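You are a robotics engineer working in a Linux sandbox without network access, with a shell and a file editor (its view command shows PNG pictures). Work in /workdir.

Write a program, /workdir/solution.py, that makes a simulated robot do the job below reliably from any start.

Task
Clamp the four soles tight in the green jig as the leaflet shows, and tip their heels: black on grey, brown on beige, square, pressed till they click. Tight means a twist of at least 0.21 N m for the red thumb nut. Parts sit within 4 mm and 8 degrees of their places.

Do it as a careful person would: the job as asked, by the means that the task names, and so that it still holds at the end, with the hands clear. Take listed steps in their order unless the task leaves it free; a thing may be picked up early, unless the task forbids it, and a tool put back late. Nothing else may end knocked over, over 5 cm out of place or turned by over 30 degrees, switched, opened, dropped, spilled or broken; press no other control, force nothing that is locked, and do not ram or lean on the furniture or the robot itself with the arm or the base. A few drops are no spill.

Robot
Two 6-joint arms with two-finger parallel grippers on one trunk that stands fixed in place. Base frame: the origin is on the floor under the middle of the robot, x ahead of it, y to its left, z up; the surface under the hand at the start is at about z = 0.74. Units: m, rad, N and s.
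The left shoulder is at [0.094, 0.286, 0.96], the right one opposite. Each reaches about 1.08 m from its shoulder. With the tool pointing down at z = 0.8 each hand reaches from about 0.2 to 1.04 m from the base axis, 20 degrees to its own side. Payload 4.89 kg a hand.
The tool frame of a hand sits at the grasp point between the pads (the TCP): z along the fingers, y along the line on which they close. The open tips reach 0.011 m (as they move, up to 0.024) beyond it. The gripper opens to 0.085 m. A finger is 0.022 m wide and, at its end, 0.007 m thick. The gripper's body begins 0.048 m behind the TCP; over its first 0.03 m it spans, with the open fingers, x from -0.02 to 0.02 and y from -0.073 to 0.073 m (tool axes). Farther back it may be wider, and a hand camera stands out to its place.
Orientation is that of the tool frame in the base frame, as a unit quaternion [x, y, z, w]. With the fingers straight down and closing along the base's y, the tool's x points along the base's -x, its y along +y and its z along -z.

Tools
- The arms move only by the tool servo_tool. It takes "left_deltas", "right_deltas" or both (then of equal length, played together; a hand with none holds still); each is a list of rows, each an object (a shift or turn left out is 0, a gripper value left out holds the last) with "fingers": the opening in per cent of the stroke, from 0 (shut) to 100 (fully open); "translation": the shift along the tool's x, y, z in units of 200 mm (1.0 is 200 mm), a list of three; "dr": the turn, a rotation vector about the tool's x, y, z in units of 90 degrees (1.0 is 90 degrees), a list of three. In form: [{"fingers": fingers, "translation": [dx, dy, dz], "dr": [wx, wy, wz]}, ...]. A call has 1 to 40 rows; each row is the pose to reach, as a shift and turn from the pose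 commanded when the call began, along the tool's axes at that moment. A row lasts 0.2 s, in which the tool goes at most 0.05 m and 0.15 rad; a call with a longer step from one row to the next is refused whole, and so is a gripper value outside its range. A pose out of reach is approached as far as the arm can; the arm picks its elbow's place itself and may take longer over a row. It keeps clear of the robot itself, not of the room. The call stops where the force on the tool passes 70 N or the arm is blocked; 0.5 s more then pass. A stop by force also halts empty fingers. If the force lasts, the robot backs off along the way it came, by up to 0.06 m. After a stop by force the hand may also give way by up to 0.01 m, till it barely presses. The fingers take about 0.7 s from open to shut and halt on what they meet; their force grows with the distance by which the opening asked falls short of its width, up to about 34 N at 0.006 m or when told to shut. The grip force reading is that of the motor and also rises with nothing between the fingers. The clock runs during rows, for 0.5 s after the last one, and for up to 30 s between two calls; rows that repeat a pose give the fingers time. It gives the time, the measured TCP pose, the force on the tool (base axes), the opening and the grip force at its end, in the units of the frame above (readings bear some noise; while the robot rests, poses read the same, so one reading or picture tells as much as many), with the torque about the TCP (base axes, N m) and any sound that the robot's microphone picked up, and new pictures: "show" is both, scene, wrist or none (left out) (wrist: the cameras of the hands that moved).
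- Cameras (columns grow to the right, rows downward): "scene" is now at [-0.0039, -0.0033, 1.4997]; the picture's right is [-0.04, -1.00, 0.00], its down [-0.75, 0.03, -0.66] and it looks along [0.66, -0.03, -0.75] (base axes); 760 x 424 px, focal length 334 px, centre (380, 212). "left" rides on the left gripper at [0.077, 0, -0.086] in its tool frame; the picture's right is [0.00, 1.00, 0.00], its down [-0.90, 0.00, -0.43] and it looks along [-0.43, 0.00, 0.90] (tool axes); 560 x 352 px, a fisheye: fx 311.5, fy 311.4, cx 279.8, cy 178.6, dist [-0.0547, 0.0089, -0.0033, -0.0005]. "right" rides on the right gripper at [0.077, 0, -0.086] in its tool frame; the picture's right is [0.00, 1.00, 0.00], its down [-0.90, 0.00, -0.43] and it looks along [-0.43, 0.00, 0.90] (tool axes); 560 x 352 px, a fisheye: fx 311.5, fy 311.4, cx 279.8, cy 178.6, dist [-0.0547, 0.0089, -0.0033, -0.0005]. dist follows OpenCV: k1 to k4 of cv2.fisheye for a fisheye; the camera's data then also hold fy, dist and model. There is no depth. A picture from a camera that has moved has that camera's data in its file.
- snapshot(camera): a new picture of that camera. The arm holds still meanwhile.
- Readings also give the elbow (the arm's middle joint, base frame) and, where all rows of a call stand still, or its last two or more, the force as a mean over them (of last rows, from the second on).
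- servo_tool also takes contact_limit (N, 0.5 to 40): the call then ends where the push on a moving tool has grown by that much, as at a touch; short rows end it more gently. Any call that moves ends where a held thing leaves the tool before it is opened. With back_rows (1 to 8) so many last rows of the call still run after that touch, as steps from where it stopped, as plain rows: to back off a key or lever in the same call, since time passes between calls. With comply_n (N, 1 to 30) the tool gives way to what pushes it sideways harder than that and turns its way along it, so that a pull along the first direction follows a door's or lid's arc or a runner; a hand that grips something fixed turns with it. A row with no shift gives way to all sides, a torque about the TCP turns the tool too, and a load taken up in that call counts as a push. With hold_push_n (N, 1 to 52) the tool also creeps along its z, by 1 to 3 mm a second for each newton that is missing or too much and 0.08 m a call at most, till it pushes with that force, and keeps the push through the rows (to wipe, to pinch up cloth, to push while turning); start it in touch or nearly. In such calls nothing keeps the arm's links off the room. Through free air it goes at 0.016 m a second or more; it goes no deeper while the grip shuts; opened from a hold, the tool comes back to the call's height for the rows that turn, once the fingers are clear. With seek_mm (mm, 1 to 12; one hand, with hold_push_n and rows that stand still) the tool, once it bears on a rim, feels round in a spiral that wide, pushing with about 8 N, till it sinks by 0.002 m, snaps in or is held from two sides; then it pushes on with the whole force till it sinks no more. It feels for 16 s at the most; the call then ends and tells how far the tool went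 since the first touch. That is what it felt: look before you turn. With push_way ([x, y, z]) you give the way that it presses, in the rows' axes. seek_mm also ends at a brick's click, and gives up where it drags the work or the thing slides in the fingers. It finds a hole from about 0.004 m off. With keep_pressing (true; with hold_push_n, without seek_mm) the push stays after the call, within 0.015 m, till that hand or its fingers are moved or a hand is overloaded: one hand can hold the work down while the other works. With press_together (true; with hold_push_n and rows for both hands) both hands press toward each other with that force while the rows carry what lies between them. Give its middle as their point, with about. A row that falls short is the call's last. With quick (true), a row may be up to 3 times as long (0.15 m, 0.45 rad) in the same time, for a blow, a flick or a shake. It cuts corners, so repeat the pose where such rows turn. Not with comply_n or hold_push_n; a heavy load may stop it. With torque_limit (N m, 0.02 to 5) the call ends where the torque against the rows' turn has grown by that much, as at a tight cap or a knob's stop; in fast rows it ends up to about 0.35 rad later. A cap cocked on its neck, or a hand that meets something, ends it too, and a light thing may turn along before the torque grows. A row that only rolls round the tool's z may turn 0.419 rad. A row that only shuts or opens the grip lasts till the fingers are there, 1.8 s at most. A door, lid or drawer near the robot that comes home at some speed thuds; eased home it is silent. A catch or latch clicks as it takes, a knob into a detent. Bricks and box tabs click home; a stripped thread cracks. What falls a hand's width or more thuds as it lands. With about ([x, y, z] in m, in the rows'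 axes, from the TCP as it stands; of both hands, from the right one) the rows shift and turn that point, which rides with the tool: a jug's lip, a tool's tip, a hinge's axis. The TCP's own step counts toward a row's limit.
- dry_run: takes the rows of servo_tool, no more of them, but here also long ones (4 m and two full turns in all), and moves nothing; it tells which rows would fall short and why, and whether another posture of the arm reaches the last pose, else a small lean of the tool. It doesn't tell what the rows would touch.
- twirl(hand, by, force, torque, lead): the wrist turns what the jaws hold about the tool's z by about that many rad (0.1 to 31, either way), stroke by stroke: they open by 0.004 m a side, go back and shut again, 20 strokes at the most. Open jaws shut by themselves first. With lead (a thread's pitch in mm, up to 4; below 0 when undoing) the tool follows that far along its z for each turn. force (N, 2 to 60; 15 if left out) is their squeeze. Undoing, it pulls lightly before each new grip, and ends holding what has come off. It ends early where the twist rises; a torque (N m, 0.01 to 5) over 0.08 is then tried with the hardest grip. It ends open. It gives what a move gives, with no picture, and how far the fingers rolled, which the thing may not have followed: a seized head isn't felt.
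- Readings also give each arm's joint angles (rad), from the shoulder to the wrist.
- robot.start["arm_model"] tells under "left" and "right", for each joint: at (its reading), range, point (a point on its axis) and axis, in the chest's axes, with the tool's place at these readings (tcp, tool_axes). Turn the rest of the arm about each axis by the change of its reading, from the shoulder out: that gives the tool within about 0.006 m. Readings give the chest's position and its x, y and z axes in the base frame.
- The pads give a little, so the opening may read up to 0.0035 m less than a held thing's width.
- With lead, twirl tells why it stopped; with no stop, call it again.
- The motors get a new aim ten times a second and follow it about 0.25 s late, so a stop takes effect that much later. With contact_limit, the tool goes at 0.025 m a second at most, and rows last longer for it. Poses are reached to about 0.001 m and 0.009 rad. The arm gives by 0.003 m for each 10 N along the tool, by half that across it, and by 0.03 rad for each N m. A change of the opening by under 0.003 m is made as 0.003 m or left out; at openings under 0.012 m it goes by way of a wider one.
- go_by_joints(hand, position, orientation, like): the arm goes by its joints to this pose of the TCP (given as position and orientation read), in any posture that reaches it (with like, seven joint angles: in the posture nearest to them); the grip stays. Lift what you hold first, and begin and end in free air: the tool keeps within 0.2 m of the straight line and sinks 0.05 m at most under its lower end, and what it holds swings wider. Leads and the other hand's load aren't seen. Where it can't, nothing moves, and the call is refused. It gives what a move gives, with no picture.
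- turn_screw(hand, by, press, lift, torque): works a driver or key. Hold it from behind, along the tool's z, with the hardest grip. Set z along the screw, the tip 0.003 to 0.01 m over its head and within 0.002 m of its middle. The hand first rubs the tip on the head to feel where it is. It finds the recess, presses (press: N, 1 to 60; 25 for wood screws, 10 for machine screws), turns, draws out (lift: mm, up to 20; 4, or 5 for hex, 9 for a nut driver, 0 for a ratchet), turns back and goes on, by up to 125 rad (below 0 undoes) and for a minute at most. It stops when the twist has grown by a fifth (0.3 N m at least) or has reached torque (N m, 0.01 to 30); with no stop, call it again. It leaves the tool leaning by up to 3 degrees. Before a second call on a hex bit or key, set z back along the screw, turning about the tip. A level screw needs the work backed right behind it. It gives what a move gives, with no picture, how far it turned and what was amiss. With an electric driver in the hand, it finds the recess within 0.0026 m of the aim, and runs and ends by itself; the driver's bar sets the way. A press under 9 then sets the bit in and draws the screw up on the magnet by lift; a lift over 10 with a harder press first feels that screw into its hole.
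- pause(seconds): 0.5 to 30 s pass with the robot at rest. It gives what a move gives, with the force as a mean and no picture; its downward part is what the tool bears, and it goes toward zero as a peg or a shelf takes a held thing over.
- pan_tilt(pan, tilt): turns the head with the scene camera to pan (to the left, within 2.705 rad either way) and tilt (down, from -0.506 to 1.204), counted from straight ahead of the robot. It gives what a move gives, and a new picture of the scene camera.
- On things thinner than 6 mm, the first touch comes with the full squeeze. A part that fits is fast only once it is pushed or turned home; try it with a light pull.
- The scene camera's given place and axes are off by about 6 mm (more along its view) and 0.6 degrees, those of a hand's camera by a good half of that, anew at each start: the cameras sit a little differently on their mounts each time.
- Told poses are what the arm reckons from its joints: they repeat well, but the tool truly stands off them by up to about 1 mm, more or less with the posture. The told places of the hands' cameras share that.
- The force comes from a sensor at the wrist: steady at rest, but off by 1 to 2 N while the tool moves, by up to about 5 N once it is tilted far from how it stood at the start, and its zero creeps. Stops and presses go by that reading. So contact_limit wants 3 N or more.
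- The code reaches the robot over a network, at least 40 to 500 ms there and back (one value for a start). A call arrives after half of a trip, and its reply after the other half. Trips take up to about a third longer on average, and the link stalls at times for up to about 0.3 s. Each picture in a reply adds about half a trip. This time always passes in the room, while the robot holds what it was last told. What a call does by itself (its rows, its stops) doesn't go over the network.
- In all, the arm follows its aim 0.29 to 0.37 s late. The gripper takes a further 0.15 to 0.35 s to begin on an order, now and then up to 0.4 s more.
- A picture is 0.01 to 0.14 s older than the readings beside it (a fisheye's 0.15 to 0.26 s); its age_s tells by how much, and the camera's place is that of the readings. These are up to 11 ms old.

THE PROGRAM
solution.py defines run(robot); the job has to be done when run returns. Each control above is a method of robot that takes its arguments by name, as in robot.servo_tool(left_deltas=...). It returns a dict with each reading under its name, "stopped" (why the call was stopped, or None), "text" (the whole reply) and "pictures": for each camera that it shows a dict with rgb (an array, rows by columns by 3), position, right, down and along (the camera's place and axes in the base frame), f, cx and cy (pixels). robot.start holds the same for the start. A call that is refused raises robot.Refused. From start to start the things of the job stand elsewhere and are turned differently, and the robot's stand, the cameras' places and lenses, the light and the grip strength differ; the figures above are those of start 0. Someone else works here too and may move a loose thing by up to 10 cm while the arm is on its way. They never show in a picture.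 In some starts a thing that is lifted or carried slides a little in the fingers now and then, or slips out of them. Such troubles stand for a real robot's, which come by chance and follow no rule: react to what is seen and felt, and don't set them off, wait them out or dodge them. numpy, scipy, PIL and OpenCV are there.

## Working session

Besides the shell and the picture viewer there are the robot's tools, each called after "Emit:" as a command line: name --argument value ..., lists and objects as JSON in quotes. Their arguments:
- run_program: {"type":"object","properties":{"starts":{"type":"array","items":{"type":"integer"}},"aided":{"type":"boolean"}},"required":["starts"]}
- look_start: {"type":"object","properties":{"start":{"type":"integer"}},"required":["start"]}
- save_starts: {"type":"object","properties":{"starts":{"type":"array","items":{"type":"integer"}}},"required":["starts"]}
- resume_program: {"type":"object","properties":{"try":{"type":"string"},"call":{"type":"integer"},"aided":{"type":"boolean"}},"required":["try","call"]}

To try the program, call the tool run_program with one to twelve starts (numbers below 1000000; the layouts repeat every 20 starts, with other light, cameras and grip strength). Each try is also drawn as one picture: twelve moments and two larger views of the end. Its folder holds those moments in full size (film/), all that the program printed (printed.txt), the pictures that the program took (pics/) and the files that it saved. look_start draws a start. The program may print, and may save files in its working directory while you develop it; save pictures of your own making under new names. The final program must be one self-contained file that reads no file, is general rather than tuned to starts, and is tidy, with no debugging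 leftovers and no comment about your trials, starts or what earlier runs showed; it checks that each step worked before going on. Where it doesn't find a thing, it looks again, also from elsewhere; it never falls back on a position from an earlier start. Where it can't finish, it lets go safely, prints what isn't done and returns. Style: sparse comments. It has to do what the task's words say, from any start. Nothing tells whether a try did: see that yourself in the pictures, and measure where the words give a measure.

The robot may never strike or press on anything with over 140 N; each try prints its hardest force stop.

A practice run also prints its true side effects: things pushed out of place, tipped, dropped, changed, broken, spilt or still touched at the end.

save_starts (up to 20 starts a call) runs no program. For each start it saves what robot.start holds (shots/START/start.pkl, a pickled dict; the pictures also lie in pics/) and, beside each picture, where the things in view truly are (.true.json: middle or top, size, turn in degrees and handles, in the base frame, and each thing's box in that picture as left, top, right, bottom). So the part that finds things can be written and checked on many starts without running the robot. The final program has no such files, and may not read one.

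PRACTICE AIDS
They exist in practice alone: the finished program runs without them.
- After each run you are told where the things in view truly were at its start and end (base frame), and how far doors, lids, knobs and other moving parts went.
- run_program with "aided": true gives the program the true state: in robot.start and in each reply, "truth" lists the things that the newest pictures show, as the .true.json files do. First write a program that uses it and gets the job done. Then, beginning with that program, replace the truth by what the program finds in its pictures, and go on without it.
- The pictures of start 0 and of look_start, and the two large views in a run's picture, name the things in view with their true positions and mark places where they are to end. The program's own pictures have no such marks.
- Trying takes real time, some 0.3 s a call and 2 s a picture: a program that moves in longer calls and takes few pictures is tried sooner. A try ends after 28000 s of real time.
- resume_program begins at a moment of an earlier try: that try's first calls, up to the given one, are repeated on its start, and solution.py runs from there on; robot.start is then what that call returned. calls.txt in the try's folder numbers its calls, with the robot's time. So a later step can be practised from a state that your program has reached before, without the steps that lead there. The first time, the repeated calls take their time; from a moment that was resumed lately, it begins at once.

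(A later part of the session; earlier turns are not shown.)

Emit:
run_program --starts '[0]' --aided true

```text
start 0: the program ran to its end; ended at 111 s after 68 calls; force stops 0; side effects: none; picture: runs/009_start0/film.png
truly, at the start (base frame, m): left grey sandal sole middle [0.618, 0.263, 0.763], turned -178.0 degrees; right grey sandal sole middle [0.618, -0.263, 0.763], turned 179.0 degrees; left beige sandal sole middle [0.618, 0.369, 0.763], turned 179.0 degrees; right beige sandal sole middle [0.561, -0.402, 0.763], turned 180.0 degrees; clamp bar middle [0.792, 0.123, 0.747], turned 90.0 degrees; red thumb nut middle [0.814, 0.35, 0.749], turned -23.0 degrees; red thumb nut middle [0.628, 0.453, 0.749], turned 167.0 degrees; black peg tip middle [0.806, -0.231, 0.748], turned 64.0 degrees; black peg tip middle [0.862, -0.427, 0.748], turned -114.0 degrees; brown peg tip middle [0.904, -0.268, 0.748], turned -102.0 degrees; brown peg tip middle [0.571, -0.046, 0.76], turned 11.0 degrees; tip holder middle [0.832, -0.319, 0.753], turned -86.0 degrees; water coupling middle [0.645, 0.525, 0.772], turned 90.0 degrees; seat core middle [0.55, 0.525, 0.748], turned -90.0 degrees; copper sprue bush middle [0.7, 0.525, 0.762], turned -90.0 degrees; cavity block middle [0.55, 0.602, 0.766], turned -90.0 degrees
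truly, at the end (base frame, m): left grey sandal sole middle [0.619, 0.143, 0.775], turned -180.0 degrees; right grey sandal sole middle [0.593, 0.028, 0.779], turned -172.0 degrees; left beige sandal sole middle [0.618, -0.048, 0.778], turned -180.0 degrees; right beige sandal sole middle [0.619, -0.143, 0.775], turned -180.0 degrees; clamp bar middle [0.658, 0.0, 0.774], turned 90.0 degrees; red thumb nut middle [0.814, 0.35, 0.749], turned -23.0 degrees; black peg tip middle [0.806, -0.231, 0.748], turned 64.0 degrees; black peg tip middle [0.862, -0.427, 0.748], turned -114.0 degrees; brown peg tip middle [0.904, -0.268, 0.748], turned -102.0 degrees; brown peg tip middle [0.43, -0.25, 0.748], turned 0.0 degrees; tipping leaflet middle [0.924, 0.009, 0.873], turned -89.0 degrees; tip holder middle [0.832, -0.319, 0.753], turned -86.0 degrees
] 
l move p [0.6004 0.3491 0.9511] err [ 0.4 -0.9  1.1] rot [-0.    -0.004 -0.002] t 88.3 F [-0.1 -0.3 -0.2] T [ 0.04 -0.03 -0.01] w 0.0809 g 0.0  
l move p [0.7928 0.122  0.8509] err [ 0.8 -1.   0.9] rot [0.004 0.001 0.   ] t 91.5 F [ 0.  -0.3  0.3] T [0.06 0.   0.  ] w 0.0363 g 0.0  
l move p [0.7928 0.1224 0.7911] err [ 0.8 -0.6  1.1] rot [ 0.004 -0.001  0.   ] t 93.0 F [-0.2 -0.3 -0.2] T [ 0.04 -0.02 -0.01] w 0.0363 g 0.1  
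l move p [0.7928 0.1224 0.7665] err [ 0.8 -0.6  0.4] rot [ 0.004 -0.001  0.   ] t 95.3 F [-0.1  0.   0.1] T [0.   0.   0.02] w 0.0363 g 0.1  
l grip p [0.7927 0.1225 0.7664] err [ 0.7 -0.5  0.3] rot [ 0.004 -0.001  0.   ] t 96.8 F [-0.4 -0.1 -0.4] T [0.   0.03 0.  ] w 0.0239 g 34.0  
l move p [0.7928 0.1226 0.777 ] err [ 0.8 -0.4  0.9] rot [ 0.004 -0.001  0.   ] t 98.0 F [-0.4  0.4 -3.1] T [-0.06 -0.03 -0.02] w 0.0239 g 33.8  
l move p [0.7827 0.122  0.8366] err [ 0.7 -1.   0.5] rot [ 0.004 -0.001  0.   ] t 99.5 F [ 0.2 -0.2 -3.8] T [ 0.04  0.03 -0.04] w 0.0239 g 34.2  
   TRUTH clamp bar [0.783, 0.122, 0.818] 90.0 0 [0.811, 0.825] 
l move p [ 0.6576 -0.0002  0.8356] err [ 0.6 -0.2 -0.5] rot [ 0.004 -0.001  0.   ] t 102.2 F [-0.1  0.2 -3.5] T [-0.04  0.    0.  ] w 0.0239 g 33.7  
   TRUTH clamp bar [0.658, 0.0, 0.817] 90.0 0 [0.81, 0.824] 
l move p [ 0.6578 -0.0001  0.8249] err [ 0.8 -0.1  0.8] rot [ 0.004 -0.001  0.   ] t 103.5 F [ 0.3 -0.3 -3.2] T [0.04 0.06 0.01] w 0.0239 g 33.0  
   TRUTH clamp bar [0.658, 0.0, 0.805] 90.0 0 [0.798, 0.812] 
l move p [ 0.6578 -0.0002  0.7945] err [ 0.8 -0.2 10.4] rot [ 0.004 -0.001  0.   ] t 108.1 F [ 0.5 -0.1 -1.7] T [ 0.03  0.   -0.01] w 0.0239 g 33.9 stopped in row 19 (left hand): the force on the tool changed by as muc 
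   TRUTH clamp bar [0.658, 0.0, 0.775] 90.0 0 [0.768, 0.783] 
l grip p [ 0.6577 -0.0002  0.7946] err [-0.1  0.   0.1] rot [0. 0. 0.] t 109.7 F [-0.2 -0.4 -0.4] T [ 0.04 -0.02 -0.01] w 0.0357 g 0.0  
l move p [ 0.6572 -0.0001  0.8944] err [-0.6  0.1 -0.1] rot [0. 0. 0.] t 111.0 F [-0.2 -0.1 -1.1] T [ 0.03 -0.02  0.  ] w 0.0357 g 0.0  
   TRUTH clamp bar [0.658, 0.0, 0.774] 90.0 7 [0.766, 0.782] 
   TRUTH tipping leaflet [0.924, 0.009, 0.873] -89.0 0 [0.74, 1.005] 
   TRUTH left grey sandal sole [0.619, 0.143, 0.775] -180.0 0 [0.752, 0.798] 
   TRUTH right grey sandal sole [0.593, 0.028, 0.779] -172.0 11 [0.748, 0.809] 
   TRUTH left beige sandal sole [0.618, -0.048, 0.778] -180.0 2 [0.752, 0.805] 
   TRUTH right beige sandal sole [0.619, -0.143, 0.775] -180.0 0 [0.752, 0.798]
```

```bash
cd /workdir; D=$(ls -d runs/*|tail -1); grep -E "grip|TRUTH|stopped" $D/printed.txt | cut -c1-170 | sed 's/rot \[[^]]*\]//' | head -24; tail -12 $D/calls.txt
```

```text
r grip p [ 0.5707 -0.046   0.7857] err [-0.3  0.   0.3]  t 5.2 F [-0.6 -0.9  0.6] T [ 0.12 -0.09  0.01] w 0.018 g 34.3  
r move p [ 0.4296 -0.25    0.774 ] err [-0.4  0.   9. ]  t 11.2 F [-0.5 -0.2  0.3] T [ 0.03 -0.08  0.02] w 0.018 g 34.4 stopped in row 6 (right 
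r grip p [ 0.4296 -0.25    0.774 ] err [0. 0. 0.]  t 12.6 F [-0.3 -0.3  0.5] T [ 0.04 -0.05  0.02] w 0.0301 g 0.0  
r grip p [ 0.6335 -0.2632  0.7648] err [-0.5  0.1  0.9]  t 19.4 F [-4.8 -0.5  6.5] T [ 0.11 -0.07  0.  ] w 0.0443 g 28.1  
   TRUTH right grey sandal sole [0.62, 0.049, 0.841] 180.0 0 [0.818, 0.865] 
r move p [0.6352 0.0471 0.7904] err [ 0.2 -0.4  0.5]  t 26.1 F [ 0.2 -0.6  0.3] T [0.08 0.02 0.01] w 0.0 g 27.5 stopped in row 3 (right hand): the 
r move p [0.6351 0.0478 0.7893] err [-0.1  0.7 18.9]  t 27.5 F [-0.4 -0.5  0.4] T [ 0.08 -0.04  0.01] w 0.0 g 27.4 stopped in row 4 (right hand)
r grip p [0.635  0.048  0.7893] err [-0.1  0.2  0. ]  t 29.2 F [-0.3 -0.5  0.4] T [ 0.07 -0.06  0.  ] w 0.0803 g 0.1  
   TRUTH right grey sandal sole [0.595, 0.026, 0.778] -173.0 1 [0.752, 0.803] 
r grip p [ 0.5758 -0.4024  0.7654] err [-1.2 -0.4  1.5]  t 38.9 F [-1.6 -0.9  1.8] T [ 0.11 -0.08 -0.04] w 0.044 g 26.5 stopped in row 1 (right han
   TRUTH right beige sandal sole [0.619, -0.141, 0.843] 180.0 0 [0.819, 0.866] 
r move p [ 0.6343 -0.1426  0.7778] err [-0.7 -0.1  7.9]  t 46.9 F [-0.5 -0.3  1.6] T [ 0.02 -0.02  0.01] w 0.0431 g 30.5 stopped in row 10 (right h
r grip p [ 0.6343 -0.1426  0.7778] err [0. 0. 0.]  t 48.5 F [-0.2 -0.2  1.3] T [ 0.02 -0.02  0.01] w 0.0803 g 0.1  
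   TRUTH right beige sandal sole [0.619, -0.143, 0.775] -180.0 0 [0.752, 0.798] 
l grip p [0.6323 0.2635 0.7659] err [-1.7 -0.1  2. ]  t 57.6 F [-5.3  0.6  6.8] T [ 0.05 -0.04  0.1 ] w 0.0453 g 28.0  
   TRUTH left grey sandal sole [0.621, 0.141, 0.84] 180.0 0 [0.817, 0.864] 
l move p [0.6338 0.1424 0.7828] err [-1.2 -0.1 12.9]  t 64.9 F [ 0.5  0.  -0.5] T [ 0.    0.15 -0.01] w 0.0443 g 31.1 stopped in row 7 (left han
l grip p [0.6349 0.1426 0.7827] err [ 1.1  0.2 -0.1]  t 66.6 F [ 0.1 -0.2 -0.3] T [0.02 0.03 0.01] w 0.08 g 0.0  
   TRUTH left grey sandal sole [0.619, 0.143, 0.775] -180.0 0 [0.752, 0.798] 
l grip p [0.6348 0.3688 0.7669] err [0.8 0.1 3. ]  t 73.6 F [-3.6  0.6  5.9] T [0.03 0.19 0.06] w 0.0437 g 27.3  
   TRUTH left beige sandal sole [0.618, -0.049, 0.839] 179.0 1 [0.815, 0.863] 
l move p [ 0.6348 -0.0471  0.7792] err [-0.2  0.4  9.3]  t 83.0 F [ 0.5 -0.4  0. ] T [0.   0.05 0.04] w 0.0428 g 30.8 stopped in row 9 (left han
l grip p [ 0.6348 -0.0471  0.7792] err [0. 0. 0.]  t 84.5 F [ 0.2  0.1 -0.1] T [0.   0.04 0.01] w 0.0809 g 0.0  
   TRUTH left beige sandal sole [0.618, -0.048, 0.776] 180.0 3 [0.751, 0.801] 
57 98.0 s servo_tool
58 99.5 s servo_tool
59 99.6 s snapshot
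60 102.2 s servo_tool
61 102.3 s snapshot
62 103.5 s servo_tool
63 103.6 s snapshot
64 108.1 s servo_tool
65 108.2 s snapshot
66 109.7 s servo_tool
67 111.0 s servo_tool
68 111.1 s snapshot
```

```bash
cd /workdir && ls && cat dev/base0.py && cat solution.py | tail -n +$(wc -l < dev/base0.py)
```

```text
corr0.pkl
dev
pics
runs
shots
solution.py
start0
summ.py
t1.py
v
import math, pickle, json
import numpy as np, cv2
np.set_printoptions(suppress=True, linewidth=200)
from scipy.spatial.transform import Rotation as Rot, Slerp

DOWN = Rot.from_quat([0, 1, 0, 0])
def down(yaw=0., pitch=0., roll=0.):
    return Rot.from_euler('z', yaw) * Rot.from_euler('y', -pitch) * Rot.from_euler('x', roll) * DOWN

class Arm:
    def __init__(s, robot, side, W):
        s.robot, s.side, s.W = robot, side, W
        s.sync()
    def sync(s): s.cp, s.cR = s.p, s.R
    @property
    def p(s): return np.array(s.W['r'][s.side + '_position'], float)
    @property
    def R(s): return Rot.from_quat(s.W['r'][s.side + '_orientation'])
    @property
    def F(s): return np.array(s.W['r'][s.side + '_contact_force'], float)
    @property
    def T(s): return np.array(s.W['r'][s.side + '_wrist_torque'], float)
    @property
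    def w(s): return s.W['r'][s.side + '_gripper_width']
    def rows(s, p, R, step=0.045, fingers=None):
        p0, R0 = s.cp, s.cR
        d = R0.inv().apply(np.asarray(p) - p0); w = (R0.inv() * R).as_rotvec()
        n = max(1, math.ceil(np.linalg.norm(d) / step), math.ceil(np.linalg.norm(w) / 0.14))
        out = []
        for i in range(1, n + 1):
            r = {'translation': (d * i / n / 0.2).tolist(), 'dr': (w * i / n / (math.pi / 2)).tolist()}
            if fingers is not None: r['fingers'] = fingers
            out.append(r)
        return out
    def log(s, what):
        r = s.W['r']
        extra = [l for l in r['text'].split('\n') if not l.startswith(('left_', 'right_', 'chest', 'head', 't:', 'left joints', 'right joints'))]
        print(s.side[0], what, 'p', np.round(s.p, 4), 'err', np.round((s.p - s.cp) * 1000, 1), 'rot', np.round((s.R * s.cR.inv()).as_rotvec(), 3), 't', r['t'], 'F', s.F, 'T', s.T, 'w', s.w, 'g', r[s.side+'_grasp_force'], (r["stopped"] or "")[:70], [e for e in extra if e != r["stopped"]] or "")
    def servo(s, rows, **k):
        r = s.robot.servo_tool(**{s.side + '_deltas': rows}, **k)
        s.W['r'] = r
        return r
    def move(s, p, R=None, step=0.045, fingers=None, **k):
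        R = s.cR if R is None else R
        r = s.servo(s.rows(p, R, step, fingers), **k)
        s.cp, s.cR = np.array(p, float), R
        s.log('move')
        if r['stopped'] or 'hold_push_n' in k: s.sync()
        return r
    def by(s, d, **k): return s.move(s.cp + np.array(d), **k)
    def grip(s, w):
        r = s.servo([{'fingers': min(100, w / 0.085 * 100)}]); s.log('grip'); return r
    def snap(s, name):
        r = s.robot.snapshot(camera=s.side)
        pickle.dump({'r': r, 'p': s.p, 'q': s.R.as_quat(), 'w': s.w}, open(name + '.pkl', 'wb'))
        return r
def ext(w): return 0.011 + math.sqrt(0.05749**2 - (w/2 - 0.0055)**2) - 0.044
def truth(r, name):
    return [t for t in r.get('truth', []) if name in t['name']]
def show(r, name):
    for t in truth(r, name): print('   TRUTH', t['name'], t['centre'], t['yaw'], t['tilt'], t['foot_top_z'], {k: v for k, v in t.items() if k not in ('name','centre','yaw','tilt','foot_top_z','size','box')} or '')
    for t in truth(r, name): print('   TRUTH', t['name'], t['centre'], t['yaw'], t['tilt'], t['foot_top_z'], {k: v for k, v in t.items() if k not in ('name','centre','yaw','tilt','foot_top_z','size','box')} or '')

def run(robot):
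    W = {'r': robot.start}
    L, R = Arm(robot, 'left', W), Arm(robot, 'right', W)
    yaw = math.radians(11)
    R.move([0.571, -0.046, 0.84], down(yaw), fingers=35)
    R.move([0.571, -0.046, 0.7854], step=0.02)
    R.grip(0.0)
    R.by([0, 0, 0.04], step=0.02)
    R.move([0.43, -0.25, 0.81], down())
    R.move([0.43, -0.25, 0.777])
    R.by([0, 0, -0.012], step=0.001, contact_limit=3)
    R.grip(0.03)
    R.by([0, 0, 0.08])
    for A, c, yaw, y, name in ((R, (0.618, -0.263), -1, 0.0475, 'right grey'), (R, (0.561, -0.402), 0, -0.1425, 'right beige'), (L, (0.618, 0.263), 2, 0.1425, 'left grey'), (L, (0.618, 0.369), -1, -0.0475, 'left beige')):
        yaw = math.radians(yaw)
        g = np.array(c) + 0.016 * np.array([math.cos(yaw), math.sin(yaw)])
        A.move([*g, 0.86], down(yaw), fingers=98)
        A.move([*g, 0.74 + ext(0.045) + 0.002], step=0.03)
        A.grip(0.0)
        A.by([0, 0, 0.08], step=0.03)
        show(A.move([0.635, y, A.cp[2]], down(), step=0.03), name); A.snap('sole_' + name.replace(' ', '_') + '_held')
        A.move([0.635, y, 0.752 + ext(0.045) + 0.016], step=0.02)
        A.by([0, 0, -0.02], step=0.002, contact_limit=5)
        A.grip(0.08)
        show(A.by([0, 0, 0.09]), name)
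        if 'beige' in name: A.move([0.6, 0.35 if A is L else -0.35, 0.95])
    L.move([0.792, 0.123, 0.85], down(math.pi/2), fingers=42); L.snap('b0')
    L.move([0.792, 0.123, 0.79], step=0.02)
    L.move([0.792, 0.123, 0.74 + ext(0.024) + 0.002], step=0.003, contact_limit=4)
    L.grip(0)
    L.by([0, 0, 0.01], step=0.01)
    L.by([-0.01, 0, 0.06], step=0.02); show(L.snap('b3'), 'bar')
    L.move([0.657, 0.0, L.cp[2]], step=0.02); show(L.snap('b4'), 'bar')
    L.move([0.657, 0.0, 0.794 + ext(0.024) + 0.003 + 0.003], step=0.02); show(L.snap('b5'), 'bar')
    L.by([0, 0, -0.04], step=0.002, contact_limit=6); show(L.snap('b6'), 'bar')
    L.grip(0.035)
    L.by([0, 0, 0.1]); r = L.snap('b7'); show(r, 'bar'); show(r, 'leaflet'); show(r, 'sole')
```

```bash
cd /workdir && cat dev/cam0.py dev/meas.py dev/mont.py summ.py && python3 summ.py && ls runs runs/009*
```

```text
import numpy as np, cv2, pickle
from scipy.spatial.transform import Rotation as Rot
class Cam:
    def __init__(s, pic, corr=None):
        s.rgb = pic['rgb']; s.pic=pic
        M = np.array([pic['right'], pic['down'], pic['along']], float).T
        u,_,vt=np.linalg.svd(M); s.R0=u@vt; s.p0=np.array(pic['position'],float)
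        s.fx, s.fy, s.cx, s.cy = pic['f'], pic.get('fy', pic['f']), pic['cx'], pic['cy']
        s.k = pic.get('dist'); s.set(corr)
    def set(s, corr):
        if corr is None: corr=np.zeros(6)
        s.p = s.p0 + s.R0 @ corr[:3]; s.R = s.R0 @ Rot.from_rotvec(corr[3:6]).as_matrix(); return s
    def project(s, P):
        q = (np.asarray(P,float) - s.p) @ s.R
        r = np.hypot(q[...,0], q[...,1]) + 1e-12
        if s.k is None: m = 1/q[...,2]
        else:
            t = np.arctan2(r, q[...,2]); t2=t*t; k=s.k
            m = t*(1+t2*(k[0]+t2*(k[1]+t2*(k[2]+t2*k[3]))))/r
        return np.stack([s.cx+s.fx*m*q[...,0], s.cy+s.fy*m*q[...,1]], -1)
    def ray(s, uv):
        uv=np.asarray(uv,float); x=(uv[...,0]-s.cx)/s.fx; y=(uv[...,1]-s.cy)/s.fy
        if s.k is None: d=np.stack([x,y,np.ones_like(x)],-1)
        else:
            td=np.hypot(x,y)+1e-12; t=td.copy(); k=s.k
            for _ in range(8):
                t2=t*t; t=td/(1+t2*(k[0]+t2*(k[1]+t2*(k[2]+t2*k[3]))))
            d=np.stack([np.sin(t)*x/td,np.sin(t)*y/td,np.cos(t)],-1)
        d=d/np.linalg.norm(d,axis=-1,keepdims=True)
        return d@s.R.T
    def hit(s, uv, z):
        d=s.ray(uv); return s.p+d*((z-s.p[2])/d[...,2])[...,None]
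    def ortho(s, c, size, z, res, interp=cv2.INTER_CUBIC):
        # rows: -x, cols: -y
        nx,ny=int(size[0]/res)|1,int(size[1]/res)|1
        X=c[0]-(np.arange(nx)-nx//2)*res; Y=c[1]-(np.arange(ny)-ny//2)*res
        P=np.stack(np.broadcast_arrays(X[:,None],Y[None,:],z),-1)
        uv=s.project(P).astype(np.float32)
        return cv2.remap(s.rgb,uv[...,0],uv[...,1],interp),P
def loadcam(f,corr=None):
    d=pickle.load(open(f,'rb')); r=d.get('r',d)
    return Cam(list(r['pictures'].values())[0],corr)
def tri(cams,uvs):
    A=np.zeros((3,3));b=np.zeros(3)
    for c,uv in zip(cams,uvs):
        d=c.ray(uv);M=np.eye(3)-np.outer(d,d);A+=M;b+=M@c.p
    P=np.linalg.solve(A,b)
    return P,[np.round(c.project(P)-uv,1) for c,uv in zip(cams,uvs)]
def sample(cam,P,img=None):
    uv=cam.project(P).astype(np.float32)
    img=cam.rgb.astype(np.float32) if img is None else img
    sh=uv.shape[:-1]; uv=uv.reshape(-1,sh[-1],2)
    out=cv2.remap(img,uv[...,0],uv[...,1],cv2.INTER_CUBIC,borderMode=cv2.BORDER_REPLICATE)
    h,w=img.shape[:2]
    ok=(uv[...,0]>2)&(uv[...,0]<w-3)&(uv[...,1]>2)&(uv[...,1]<h-3)
    return out.reshape(*sh,-1),ok.reshape(sh)
def edges(cam,P,N,reach,n=25):
    t=np.linspace(-reach,reach,n)
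    v,ok=sample(cam,P[:,None,:]+t[None,:,None]*N[:,None,:])
    g=np.linalg.norm(v[:,2:]-v[:,:-2],axis=-1)
    g=cv2.GaussianBlur(g,(5,1),1.0)
    i=g.argmax(1); ic=np.clip(i,1,g.shape[1]-2); r=np.arange(len(i))
    a,b,c=g[r,ic-1],g[r,ic],g[r,ic+1]
    off=t[1:-1][ic]+np.clip(0.5*(a-c)/(a-2*b+c-1e-9),-1,1)*(t[1]-t[0])
    return off,b*(i==ic)*ok.all(1),v
def circle(cam,c,rad,reach=(0.006,0.003,0.002),n=48):
    c=np.array(c,float); a=np.arange(n)*2*np.pi/n; N=np.stack([np.cos(a),np.sin(a),0*a],1)
    for rc in reach:
        off,g,_=edges(cam,c+rad*N,N,rc)
        w0=(g>0.3*np.percentile(g,75))&(g>1); w=w0*1.
        if w.sum()<n*.6: return None
        A=np.c_[N[:,:2],np.ones(n)]
        for sc in (rc/2,rc/4,rc/8,0.0003,0.0003):
            x=np.linalg.lstsq(A*w[:,None],off*w,rcond=None)[0]; e=off-A@x
            w=w0/(1+(e/sc)**2)
        c[:2]+=x[:2]; 
    good=w0&(abs(e)<0.0006)
    return c,rad+x[2],good.mean(),e[good].std()
import sys,glob; sys.path.insert(0,'/workdir/dev')
from cam0 import *
np.set_printoptions(suppress=True,linewidth=150)
th=np.arcsin(0.4295)
MR=np.array([[0,1,0],[-np.cos(th),0,-np.sin(th)],[-np.sin(th),0,np.cos(th)]]).T; MP=np.array([0.0766,0,-0.0861])
res=pickle.load(open('/workdir/corr0.pkl','rb'))
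OFF={'right':np.array([0.3,-0.85,0.5])*1e-3,'left':np.array([-0.1,0.5,-0.2])*1e-3}
def lc(f):
    d=pickle.load(open(f,'rb')); side=list(d['r']['pictures'])[0]
    c=loadcam(f); c.p0=c.p0-OFF[side]; c.d=d; return c.set(res[side])
def plane(c,o,a,b,na,nb,r,grid=0.01,gain=1.3):
    # picture columns along a, rows along b; centred on o
    o,a,b=[np.array(k,float) for k in (o,a,b)]
    u=np.arange(-na/2,na/2,r); v=np.arange(-nb/2,nb/2,r)
    P=o+u[None,:,None]*a+v[:,None,None]*b
    im,_=sample(c,P); im=np.clip(im*gain,0,255).astype(np.uint8)[:,:,::-1].copy(); ov=im.copy()
    for ax,(d,w) in enumerate(((a,u),(b,v))):
        s=d@o; sg=np.sign(d.sum())
        for k in range(int(np.ceil((s+w[0])/grid)),int((s+w[-1])/grid)+1):
            q=int(round((k*grid-s-w[0])/r))
            if ax==0: cv2.line(ov,(q,0),(q,len(v)),(0,0,255)); cv2.putText(im,f'{sg*k*grid*1000:.0f}',(q-10,12),0,.4,(0,255,255))
            else: cv2.line(ov,(0,q),(len(u),q),(0,0,255)); cv2.putText(im,f'{sg*k*grid*1000:.0f}',(0,q-2),0,.4,(0,255,255))
    return cv2.addWeighted(im,.7,ov,.3,0)
def save(f,ims,cols=3):
    h=max(i.shape[0] for i in ims); w=max(i.shape[1] for i in ims)
    ims=[cv2.copyMakeBorder(i,0,h-i.shape[0],0,w-i.shape[1],0) for i in ims]
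    while len(ims)%cols: ims.append(np.zeros_like(ims[0]))
    cv2.imwrite(f,np.vstack([np.hstack(ims[i:i+cols]) for i in range(0,len(ims),cols)]))
X,Y,Z=np.eye(3)
import sys,pickle,cv2,numpy as np
def load(f):
    if f.endswith('.png'): return cv2.imread(f)
    d=pickle.load(open(f,'rb')); r=d.get('r',d)
    p=list(r['pictures'].values())[0]
    return p['rgb'][:,:,::-1].copy()
def mont(out,files,cols=2,scale=1.5,rot=True):
    ims=[]
    for f in files:
        im=load(f) if isinstance(f,str) else f
        if rot: im=np.ascontiguousarray(im[::-1,::-1])
        im=cv2.resize(im,None,fx=scale,fy=scale,interpolation=cv2.INTER_CUBIC)
        if isinstance(f,str): cv2.putText(im,f.split('/')[-1],(5,18),0,.55,(0,255,255),1)
        ims.append(im)
    h=max(i.shape[0] for i in ims); w=max(i.shape[1] for i in ims)
    ims=[cv2.copyMakeBorder(i,0,h-i.shape[0],0,w-i.shape[1],0) for i in ims]
    while len(ims)%cols: ims.append(np.zeros_like(ims[0]))
    cv2.imwrite(out,np.vstack([np.hstack(ims[i:i+cols]) for i in range(0,len(ims),cols)]))
if __name__=='__main__':
    mont(sys.argv[1],sys.argv[4:],int(sys.argv[2]),float(sys.argv[3]))
import json,pickle,glob,sys
for i in range(20):
    th={}
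    for c in ('scene','left','right'):
        for t in json.load(open(f'shots/{i}/pics/000_{c}.true.json'))['things']:
            th[(t['name'],tuple(t['centre']))]=t
    d=pickle.load(open(f'shots/{i}/start.pkl','rb'))
    print('---',i,d['left_position'],d['right_position'],d['head pan, tilt'],d['chest position'])
    s=''
    for (n,c),t in th.items():
        if any(k in n for k in ('sole','bar','nut','tip','jig')):
            s+=f"{n.replace(' sandal sole','').replace(' peg','').replace('red thumb ','')}:({c[0]:.3f},{c[1]:.3f},{c[2]:.3f}) {t['yaw']:.0f} t{t['tilt']}; "
    print(s)
--- 0 [0.5555, 0.4093, 1.092] [0.6809, -0.2119, 1.0247] [-0.04, 0.846] [0.0001, 0.0001, 0.9599]
left grey:(0.618,0.263,0.763) -178 t0; right grey:(0.618,-0.263,0.763) 179 t0; left beige:(0.618,0.369,0.763) 179 t0; right beige:(0.561,-0.402,0.763) 180 t0; clamp bar:(0.792,0.123,0.747) 90 t0; nut:(0.814,0.350,0.749) -23 t0; nut:(0.628,0.453,0.749) 167 t0; black tip:(0.806,-0.231,0.748) 64 t0; black tip:(0.862,-0.427,0.748) -114 t0; brown tip:(0.904,-0.268,0.748) -102 t0; brown tip:(0.571,-0.046,0.760) 11 t0; tip holder:(0.832,-0.319,0.753) -86 t0; 
--- 1 [0.5743, 0.3877, 1.0992] [0.5541, -0.0856, 1.0014] [0.122, 0.853] [0.0, -0.0, 0.9601]
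left grey:(0.624,0.363,0.763) 179 t0; right grey:(0.611,-0.161,0.763) 179 t0; left beige:(0.585,0.500,0.763) 163 t0; right beige:(0.581,-0.276,0.763) 175 t0; clamp bar:(0.809,0.079,0.747) -91 t0; nut:(0.879,0.485,0.749) -140 t0; nut:(0.888,0.388,0.749) -25 t0; black tip:(0.694,0.002,0.760) -5 t0; black tip:(0.612,-0.066,0.760) 38 t0; brown tip:(0.771,0.065,0.748) -88 t0; brown tip:(0.747,-0.343,0.748) 85 t0; tip holder:(0.805,-0.215,0.753) -90 t0; 
--- 2 [0.5448, 0.1313, 1.0221] [0.6694, -0.2727, 1.076] [-0.279, 0.915] [-0.0, -0.0001, 0.9598]
left grey:(0.649,0.110,0.763) 180 t0; right grey:(0.549,-0.376,0.764) 171 t2; left beige:(0.504,0.226,0.763) -173 t0; right beige:(0.547,-0.537,0.763) 18 t0; clamp bar:(0.795,-0.136,0.747) -91 t0; nut:(0.841,0.164,0.749) -71 t0; nut:(0.959,0.165,0.749) 54 t0; black tip:(0.865,-0.461,0.748) 152 t0; black tip:(0.727,-0.275,0.760) 26 t0; brown tip:(0.641,-0.120,0.760) 159 t0; brown tip:(0.671,-0.264,0.760) -8 t0; tipping leaflet:(0.936,-0.147,0.873) -91 t0; 
--- 3 [0.5382, 0.1569, 1.0903] [0.5301, -0.1816, 1.0891] [-0.024, 0.855] [0.0, 0.0, 0.9601]
left grey:(0.631,0.213,0.763) -180 t0; right grey:(0.641,-0.312,0.763) 180 t0; left beige:(0.639,0.343,0.763) 172 t0; right beige:(0.569,-0.444,0.763) 175 t0; clamp bar:(0.791,-0.040,0.747) -89 t0; nut:(0.952,0.238,0.749) 81 t0; nut:(0.829,0.229,0.749) 104 t0; black tip:(0.602,-0.157,0.760) 102 t0; black tip:(0.869,-0.347,0.748) 81 t0; brown tip:(0.772,-0.398,0.748) 6 t0; brown tip:(0.887,-0.459,0.748) 27 t0; 
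--- 4 [0.4993, 0.2546, 1.0505] [0.5788, -0.1557, 1.0229] [0.04, 0.801] [-0.0, -0.0, 0.9602]
left grey:(0.658,0.316,0.763) 174 t0; right grey:(0.741,-0.207,0.763) -180 t0; left beige:(0.629,0.440,0.763) 175 t0; right beige:(0.743,-0.311,0.763) -179 t0; clamp bar:(0.912,0.047,0.747) -90 t0; nut:(0.881,0.322,0.749) -95 t0; nut:(0.942,0.387,0.749) -87 t0; black tip:(0.869,0.044,0.748) -61 t0; black tip:(0.933,-0.381,0.748) -28 t0; brown tip:(0.887,-0.026,0.748) 65 t0; brown tip:(0.668,-0.393,0.748) 117 t0; tip holder:(0.905,-0.265,0.753) -90 t0; 
--- 5 [0.5312, 0.4138, 1.0271] [0.5588, -0.0456, 1.0558] [0.082, 0.864] [0.0001, -0.0001, 0.9599]
left grey:(0.618,0.363,0.763) -178 t0; right grey:(0.595,-0.167,0.763) 175 t0; left beige:(0.548,0.494,0.763) -179 t0; right beige:(0.606,-0.320,0.763) 20 t0; clamp bar:(0.806,0.137,0.747) -91 t0; nut:(0.947,0.369,0.749) -80 t0; nut:(0.790,0.406,0.749) 94 t0; black tip:(0.605,-0.004,0.760) -104 t0; black tip:(0.833,-0.154,0.748) -100 t0; brown tip:(0.704,0.012,0.760) -128 t0; brown tip:(0.772,0.008,0.748) 123 t0; 
--- 6 [0.6152, 0.3276, 1.1045] [0.6356, -0.1472, 1.0102] [0.021, 0.846] [0.0001, 0.0001, 0.9601]
left grey:(0.571,0.260,0.763) -179 t0; right grey:(0.668,-0.263,0.763) 179 t0; left beige:(0.665,0.368,0.763) 179 t0; right beige:(0.666,-0.372,0.763) 179 t0; clamp bar:(0.850,0.000,0.747) -90 t0; nut:(0.651,0.457,0.749) 31 t0; nut:(0.883,0.402,0.749) 120 t0; black tip:(0.713,-0.073,0.760) 75 t0; black tip:(0.854,-0.200,0.748) 110 t0; brown tip:(0.776,0.143,0.760) 66 t0; brown tip:(0.634,-0.445,0.748) -79 t0; tip holder:(0.855,-0.315,0.753) -90 t0; tipping leaflet:(0.980,0.007,0.873) -90 t0; 
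--- 7 [0.6744, 0.298, 1.0336] [0.5197, -0.2119, 1.1006] [-0.126, 0.887] [-0.0002, 0.0002, 0.9599]
left grey:(0.618,0.213,0.763) -178 t0; right grey:(0.618,-0.313,0.763) 179 t0; left beige:(0.592,0.342,0.763) 172 t0; right beige:(0.608,-0.422,0.763) 178 t0; clamp bar:(0.802,-0.060,0.747) -92 t0; nut:(0.786,0.229,0.749) -131 t0; nut:(0.830,0.300,0.749) -76 t0; black tip:(0.791,-0.250,0.748) 117 t0; black tip:(0.719,-0.104,0.760) -144 t0; brown tip:(0.776,-0.511,0.748) -64 t0; brown tip:(0.848,-0.286,0.748) 42 t0; 
--- 8 [0.5348, 0.288, 1.0536] [0.5257, -0.1942, 1.0875] [0.051, 0.843] [0.0, -0.0001, 0.9601]
left grey:(0.536,0.297,0.763) 7 t0; right grey:(0.639,-0.209,0.763) 0 t0; left beige:(0.661,0.464,0.763) -169 t0; right beige:(0.681,-0.326,0.763) 172 t0; clamp bar:(0.844,0.056,0.747) -88 t0; nut:(0.942,0.451,0.749) -72 t0; nut:(1.001,0.358,0.749) -81 t0; black tip:(0.924,-0.307,0.748) 146 t0; black tip:(0.815,-0.150,0.748) 43 t0; brown tip:(0.921,-0.356,0.748) 92 t0; brown tip:(0.881,-0.347,0.748) -136 t0; 
--- 9 [0.689, 0.3619, 1.0172] [0.5353, -0.1671, 1.0911] [-0.18, 0.857] [-0.0002, -0.0, 0.9599]
left grey:(0.609,0.217,0.763) 179 t0; right grey:(0.599,-0.319,0.763) 173 t0; left beige:(0.859,0.354,0.763) -12 t0; right beige:(0.544,-0.485,0.763) 13 t0; clamp bar:(0.798,-0.047,0.747) -91 t0; nut:(0.773,0.181,0.749) 108 t0; nut:(0.833,0.248,0.749) 4 t0; black tip:(0.832,-0.188,0.752) 174 t130; black tip:(0.741,-0.198,0.760) -156 t0; brown tip:(0.682,-0.059,0.760) -121 t0; brown tip:(0.853,-0.449,0.748) 79 t0; 
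--- 10 [0.6781, 0.2301, 1.016] [0.601, -0.2631, 1.0049] [-0.148, 0.862] [0.0002, 0.0001, 0.9601]
left grey:(0.618,0.213,0.763) -178 t0; right grey:(0.636,-0.336,0.763) 178 t0; left beige:(0.618,0.319,0.763) 179 t0; right beige:(0.556,-0.462,0.763) 170 t0; clamp bar:(0.806,-0.046,0.747) -89 t0; nut:(0.650,0.410,0.749) 24 t0; nut:(0.834,0.276,0.749) -54 t0; black tip:(0.772,-0.215,0.748) 52 t0; black tip:(0.875,-0.389,0.748) 127 t0; brown tip:(0.856,-0.461,0.748) -115 t0; brown tip:(0.814,-0.183,0.762) -178 t0; tip holder:(0.805,-0.365,0.753) -90 t0; 
--- 11 [0.601, 0.3225, 1.0998] [0.5544, -0.0849, 1.0721] [0.199, 0.836] [0.0001, 0.0002, 0.96]
left grey:(0.701,0.365,0.763) -179 t0; right grey:(0.696,-0.164,0.763) 179 t0; left beige:(0.740,0.508,0.763) 1 t0; right beige:(0.718,-0.268,0.763) -179 t0; clamp bar:(0.902,0.132,0.747) -92 t0; nut:(0.902,0.400,0.749) 18 t0; nut:(0.899,0.341,0.749) 84 t0; black tip:(0.910,0.098,0.762) 8 t0; black tip:(0.987,-0.242,0.748) -3 t0; brown tip:(0.846,0.061,0.760) -127 t0; brown tip:(0.749,-0.344,0.748) -119 t0; 
--- 12 [0.4984, 0.5611, 1.0335] [0.4743, 0.0181, 1.107] [0.185, 0.846] [-0.0001, -0.0, 0.9601]
left grey:(0.718,0.413,0.763) -178 t0; right grey:(0.718,-0.113,0.763) 179 t0; left beige:(0.718,0.519,0.763) 179 t0; right beige:(0.638,-0.249,0.763) 177 t0; clamp bar:(0.900,0.150,0.747) -90 t0; nut:(0.964,0.457,0.749) -153 t0; nut:(0.726,0.599,0.749) 90 t0; black tip:(0.809,0.071,0.760) -97 t0; black tip:(0.739,0.161,0.760) -86 t0; brown tip:(0.954,-0.099,0.748) -128 t0; brown tip:(0.669,-0.002,0.760) 158 t0; brass thumb nut:(0.630,0.840,0.749) 90 t0; 
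--- 13 [0.4952, 0.3719, 1.0717] [0.6872, -0.2231, 1.0044] [0.019, 0.819] [-0.0001, -0.0, 0.9601]
left grey:(0.613,0.339,0.763) 178 t0; right grey:(0.608,-0.207,0.763) 177 t0; left beige:(0.698,0.463,0.763) 5 t0; right beige:(0.632,-0.351,0.763) -5 t0; clamp bar:(0.851,0.032,0.747) -90 t0; nut:(0.888,0.412,0.749) 134 t0; nut:(0.884,0.353,0.749) 95 t0; black tip:(0.831,-0.370,0.748) 59 t0; black tip:(0.840,-0.059,0.762) 136 t0; brown tip:(0.931,-0.196,0.760) -25 t0; brown tip:(0.881,-0.287,0.748) -85 t0; tip holder:(0.919,-0.268,0.753) -102 t0; tipping leaflet:(0.987,0.050,0.873) -90 t0; 
--- 14 [0.6993, 0.3566, 1.0385] [0.5296, -0.183, 1.0147] [-0.098, 0.845] [0.0001, -0.0002, 0.96]
left grey:(0.618,0.213,0.763) -178 t0; right grey:(0.609,-0.315,0.763) 177 t0; left beige:(0.604,0.351,0.763) -164 t0; right beige:(0.624,-0.452,0.763) 4 t0; clamp bar:(0.800,-0.050,0.747) -90 t0; nut:(0.870,0.397,0.749) 43 t0; nut:(0.907,0.225,0.749) 144 t0; black tip:(0.714,-0.148,0.760) -174 t0; black tip:(0.592,-0.199,0.760) -58 t0; brown tip:(0.810,-0.069,0.762) 79 t0; brown tip:(0.858,-0.420,0.748) -126 t0; 
--- 15 [0.6683, 0.2615, 1.0752] [0.5309, -0.181, 1.0697] [-0.216, 0.904] [-0.0001, -0.0, 0.96]
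left grey:(0.591,0.128,0.763) 173 t0; right grey:(0.609,-0.407,0.763) 178 t0; left beige:(0.566,0.265,0.763) 1 t0; right beige:(0.553,-0.525,0.763) 177 t0; clamp bar:(0.797,-0.082,0.747) 95 t0; nut:(0.897,0.159,0.749) 134 t0; nut:(0.805,0.279,0.749) 90 t0; black tip:(0.671,-0.197,0.760) 153 t0; black tip:(0.727,-0.224,0.760) 96 t0; brown tip:(0.901,-0.534,0.748) -34 t0; brown tip:(0.777,-0.283,0.748) 178 t0; 
--- 16 [0.5186, 0.2129, 1.0537] [0.5311, -0.1777, 1.0664] [-0.068, 0.799] [0.0, 0.0002, 0.96]
left grey:(0.709,0.218,0.763) 180 t0; right grey:(0.722,-0.305,0.763) 179 t0; left beige:(0.725,0.349,0.763) 6 t0; right beige:(0.722,-0.423,0.763) -174 t0; clamp bar:(0.900,-0.032,0.747) -89 t0; nut:(1.004,0.270,0.749) -75 t0; nut:(0.967,0.209,0.749) 154 t0; black tip:(0.959,-0.476,0.748) 153 t0; black tip:(0.914,-0.410,0.760) -147 t0; brown tip:(0.893,-0.507,0.748) 64 t0; brown tip:(0.853,-0.107,0.760) 130 t0; 
--- 17 [0.5029, 0.4069, 1.1033] [0.5511, -0.0992, 1.0334] [0.077, 0.852] [0.0, 0.0, 0.9599]
left grey:(0.620,0.319,0.763) 179 t0; right grey:(0.606,-0.212,0.763) 179 t0; left beige:(0.575,0.447,0.763) 176 t0; right beige:(0.557,-0.347,0.763) 179 t0; clamp bar:(0.801,0.074,0.747) -87 t0; nut:(0.782,0.396,0.749) 11 t0; nut:(0.893,0.466,0.749) -102 t0; black tip:(0.861,-0.394,0.748) -47 t0; black tip:(0.854,-0.289,0.748) 4 t0; brown tip:(0.810,-0.037,0.762) -19 t0; brown tip:(0.599,0.015,0.760) 132 t0; tip holder:(0.805,-0.265,0.753) -90 t0; 
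--- 18 [0.5034, 0.2476, 1.0996] [0.5794, -0.1528, 1.0976] [-0.08, 0.901] [0.0001, -0.0, 0.9601]
left grey:(0.594,0.214,0.763) -178 t0; right grey:(0.618,-0.313,0.763) 179 t0; left beige:(0.514,0.369,0.763) -3 t0; right beige:(0.507,-0.442,0.763) 3 t0; clamp bar:(0.801,-0.037,0.747) -91 t0; nut:(0.911,0.211,0.749) -138 t0; nut:(0.766,0.280,0.749) 25 t0; black tip:(0.717,-0.137,0.760) 93 t0; black tip:(0.665,-0.121,0.760) -12 t0; brown tip:(0.869,-0.403,0.748) -34 t0; brown tip:(0.815,-0.244,0.748) -46 t0; 
--- 19 [0.5219, 0.2049, 1.0947] [0.6075, -0.248, 1.0731] [-0.003, 0.864] [0.0, 0.0001, 0.9599]
left grey:(0.668,0.213,0.763) -178 t0; right grey:(0.633,-0.314,0.763) 179 t0; left beige:(0.578,0.355,0.763) -178 t0; right beige:(0.583,-0.442,0.763) -172 t0; clamp bar:(0.845,-0.008,0.747) -92 t0; nut:(0.760,0.353,0.749) 29 t0; nut:(0.898,0.248,0.749) 128 t0; black tip:(0.732,-0.046,0.760) -151 t0; black tip:(0.811,-0.496,0.760) -62 t0; brown tip:(0.807,-0.341,0.748) -147 t0; brown tip:(0.780,-0.147,0.760) 60 t0; tip holder:(0.808,-0.426,0.753) -97 t0; 
runs:
002_start0
003_start0
004_start0
005_start0
006_start0
007_start0
008_start0
008_start17
008_start3
009_start0

runs/009_start0:
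b0.pkl
b3.pkl
b4.pkl
b5.pkl
b6.pkl
b7.pkl
calls.txt
film
film.png
pics
printed.txt
sole_left_beige_held.pkl
sole_left_grey_held.pkl
sole_right_beige_held.pkl
sole_right_grey_held.pkl
solution.py
```

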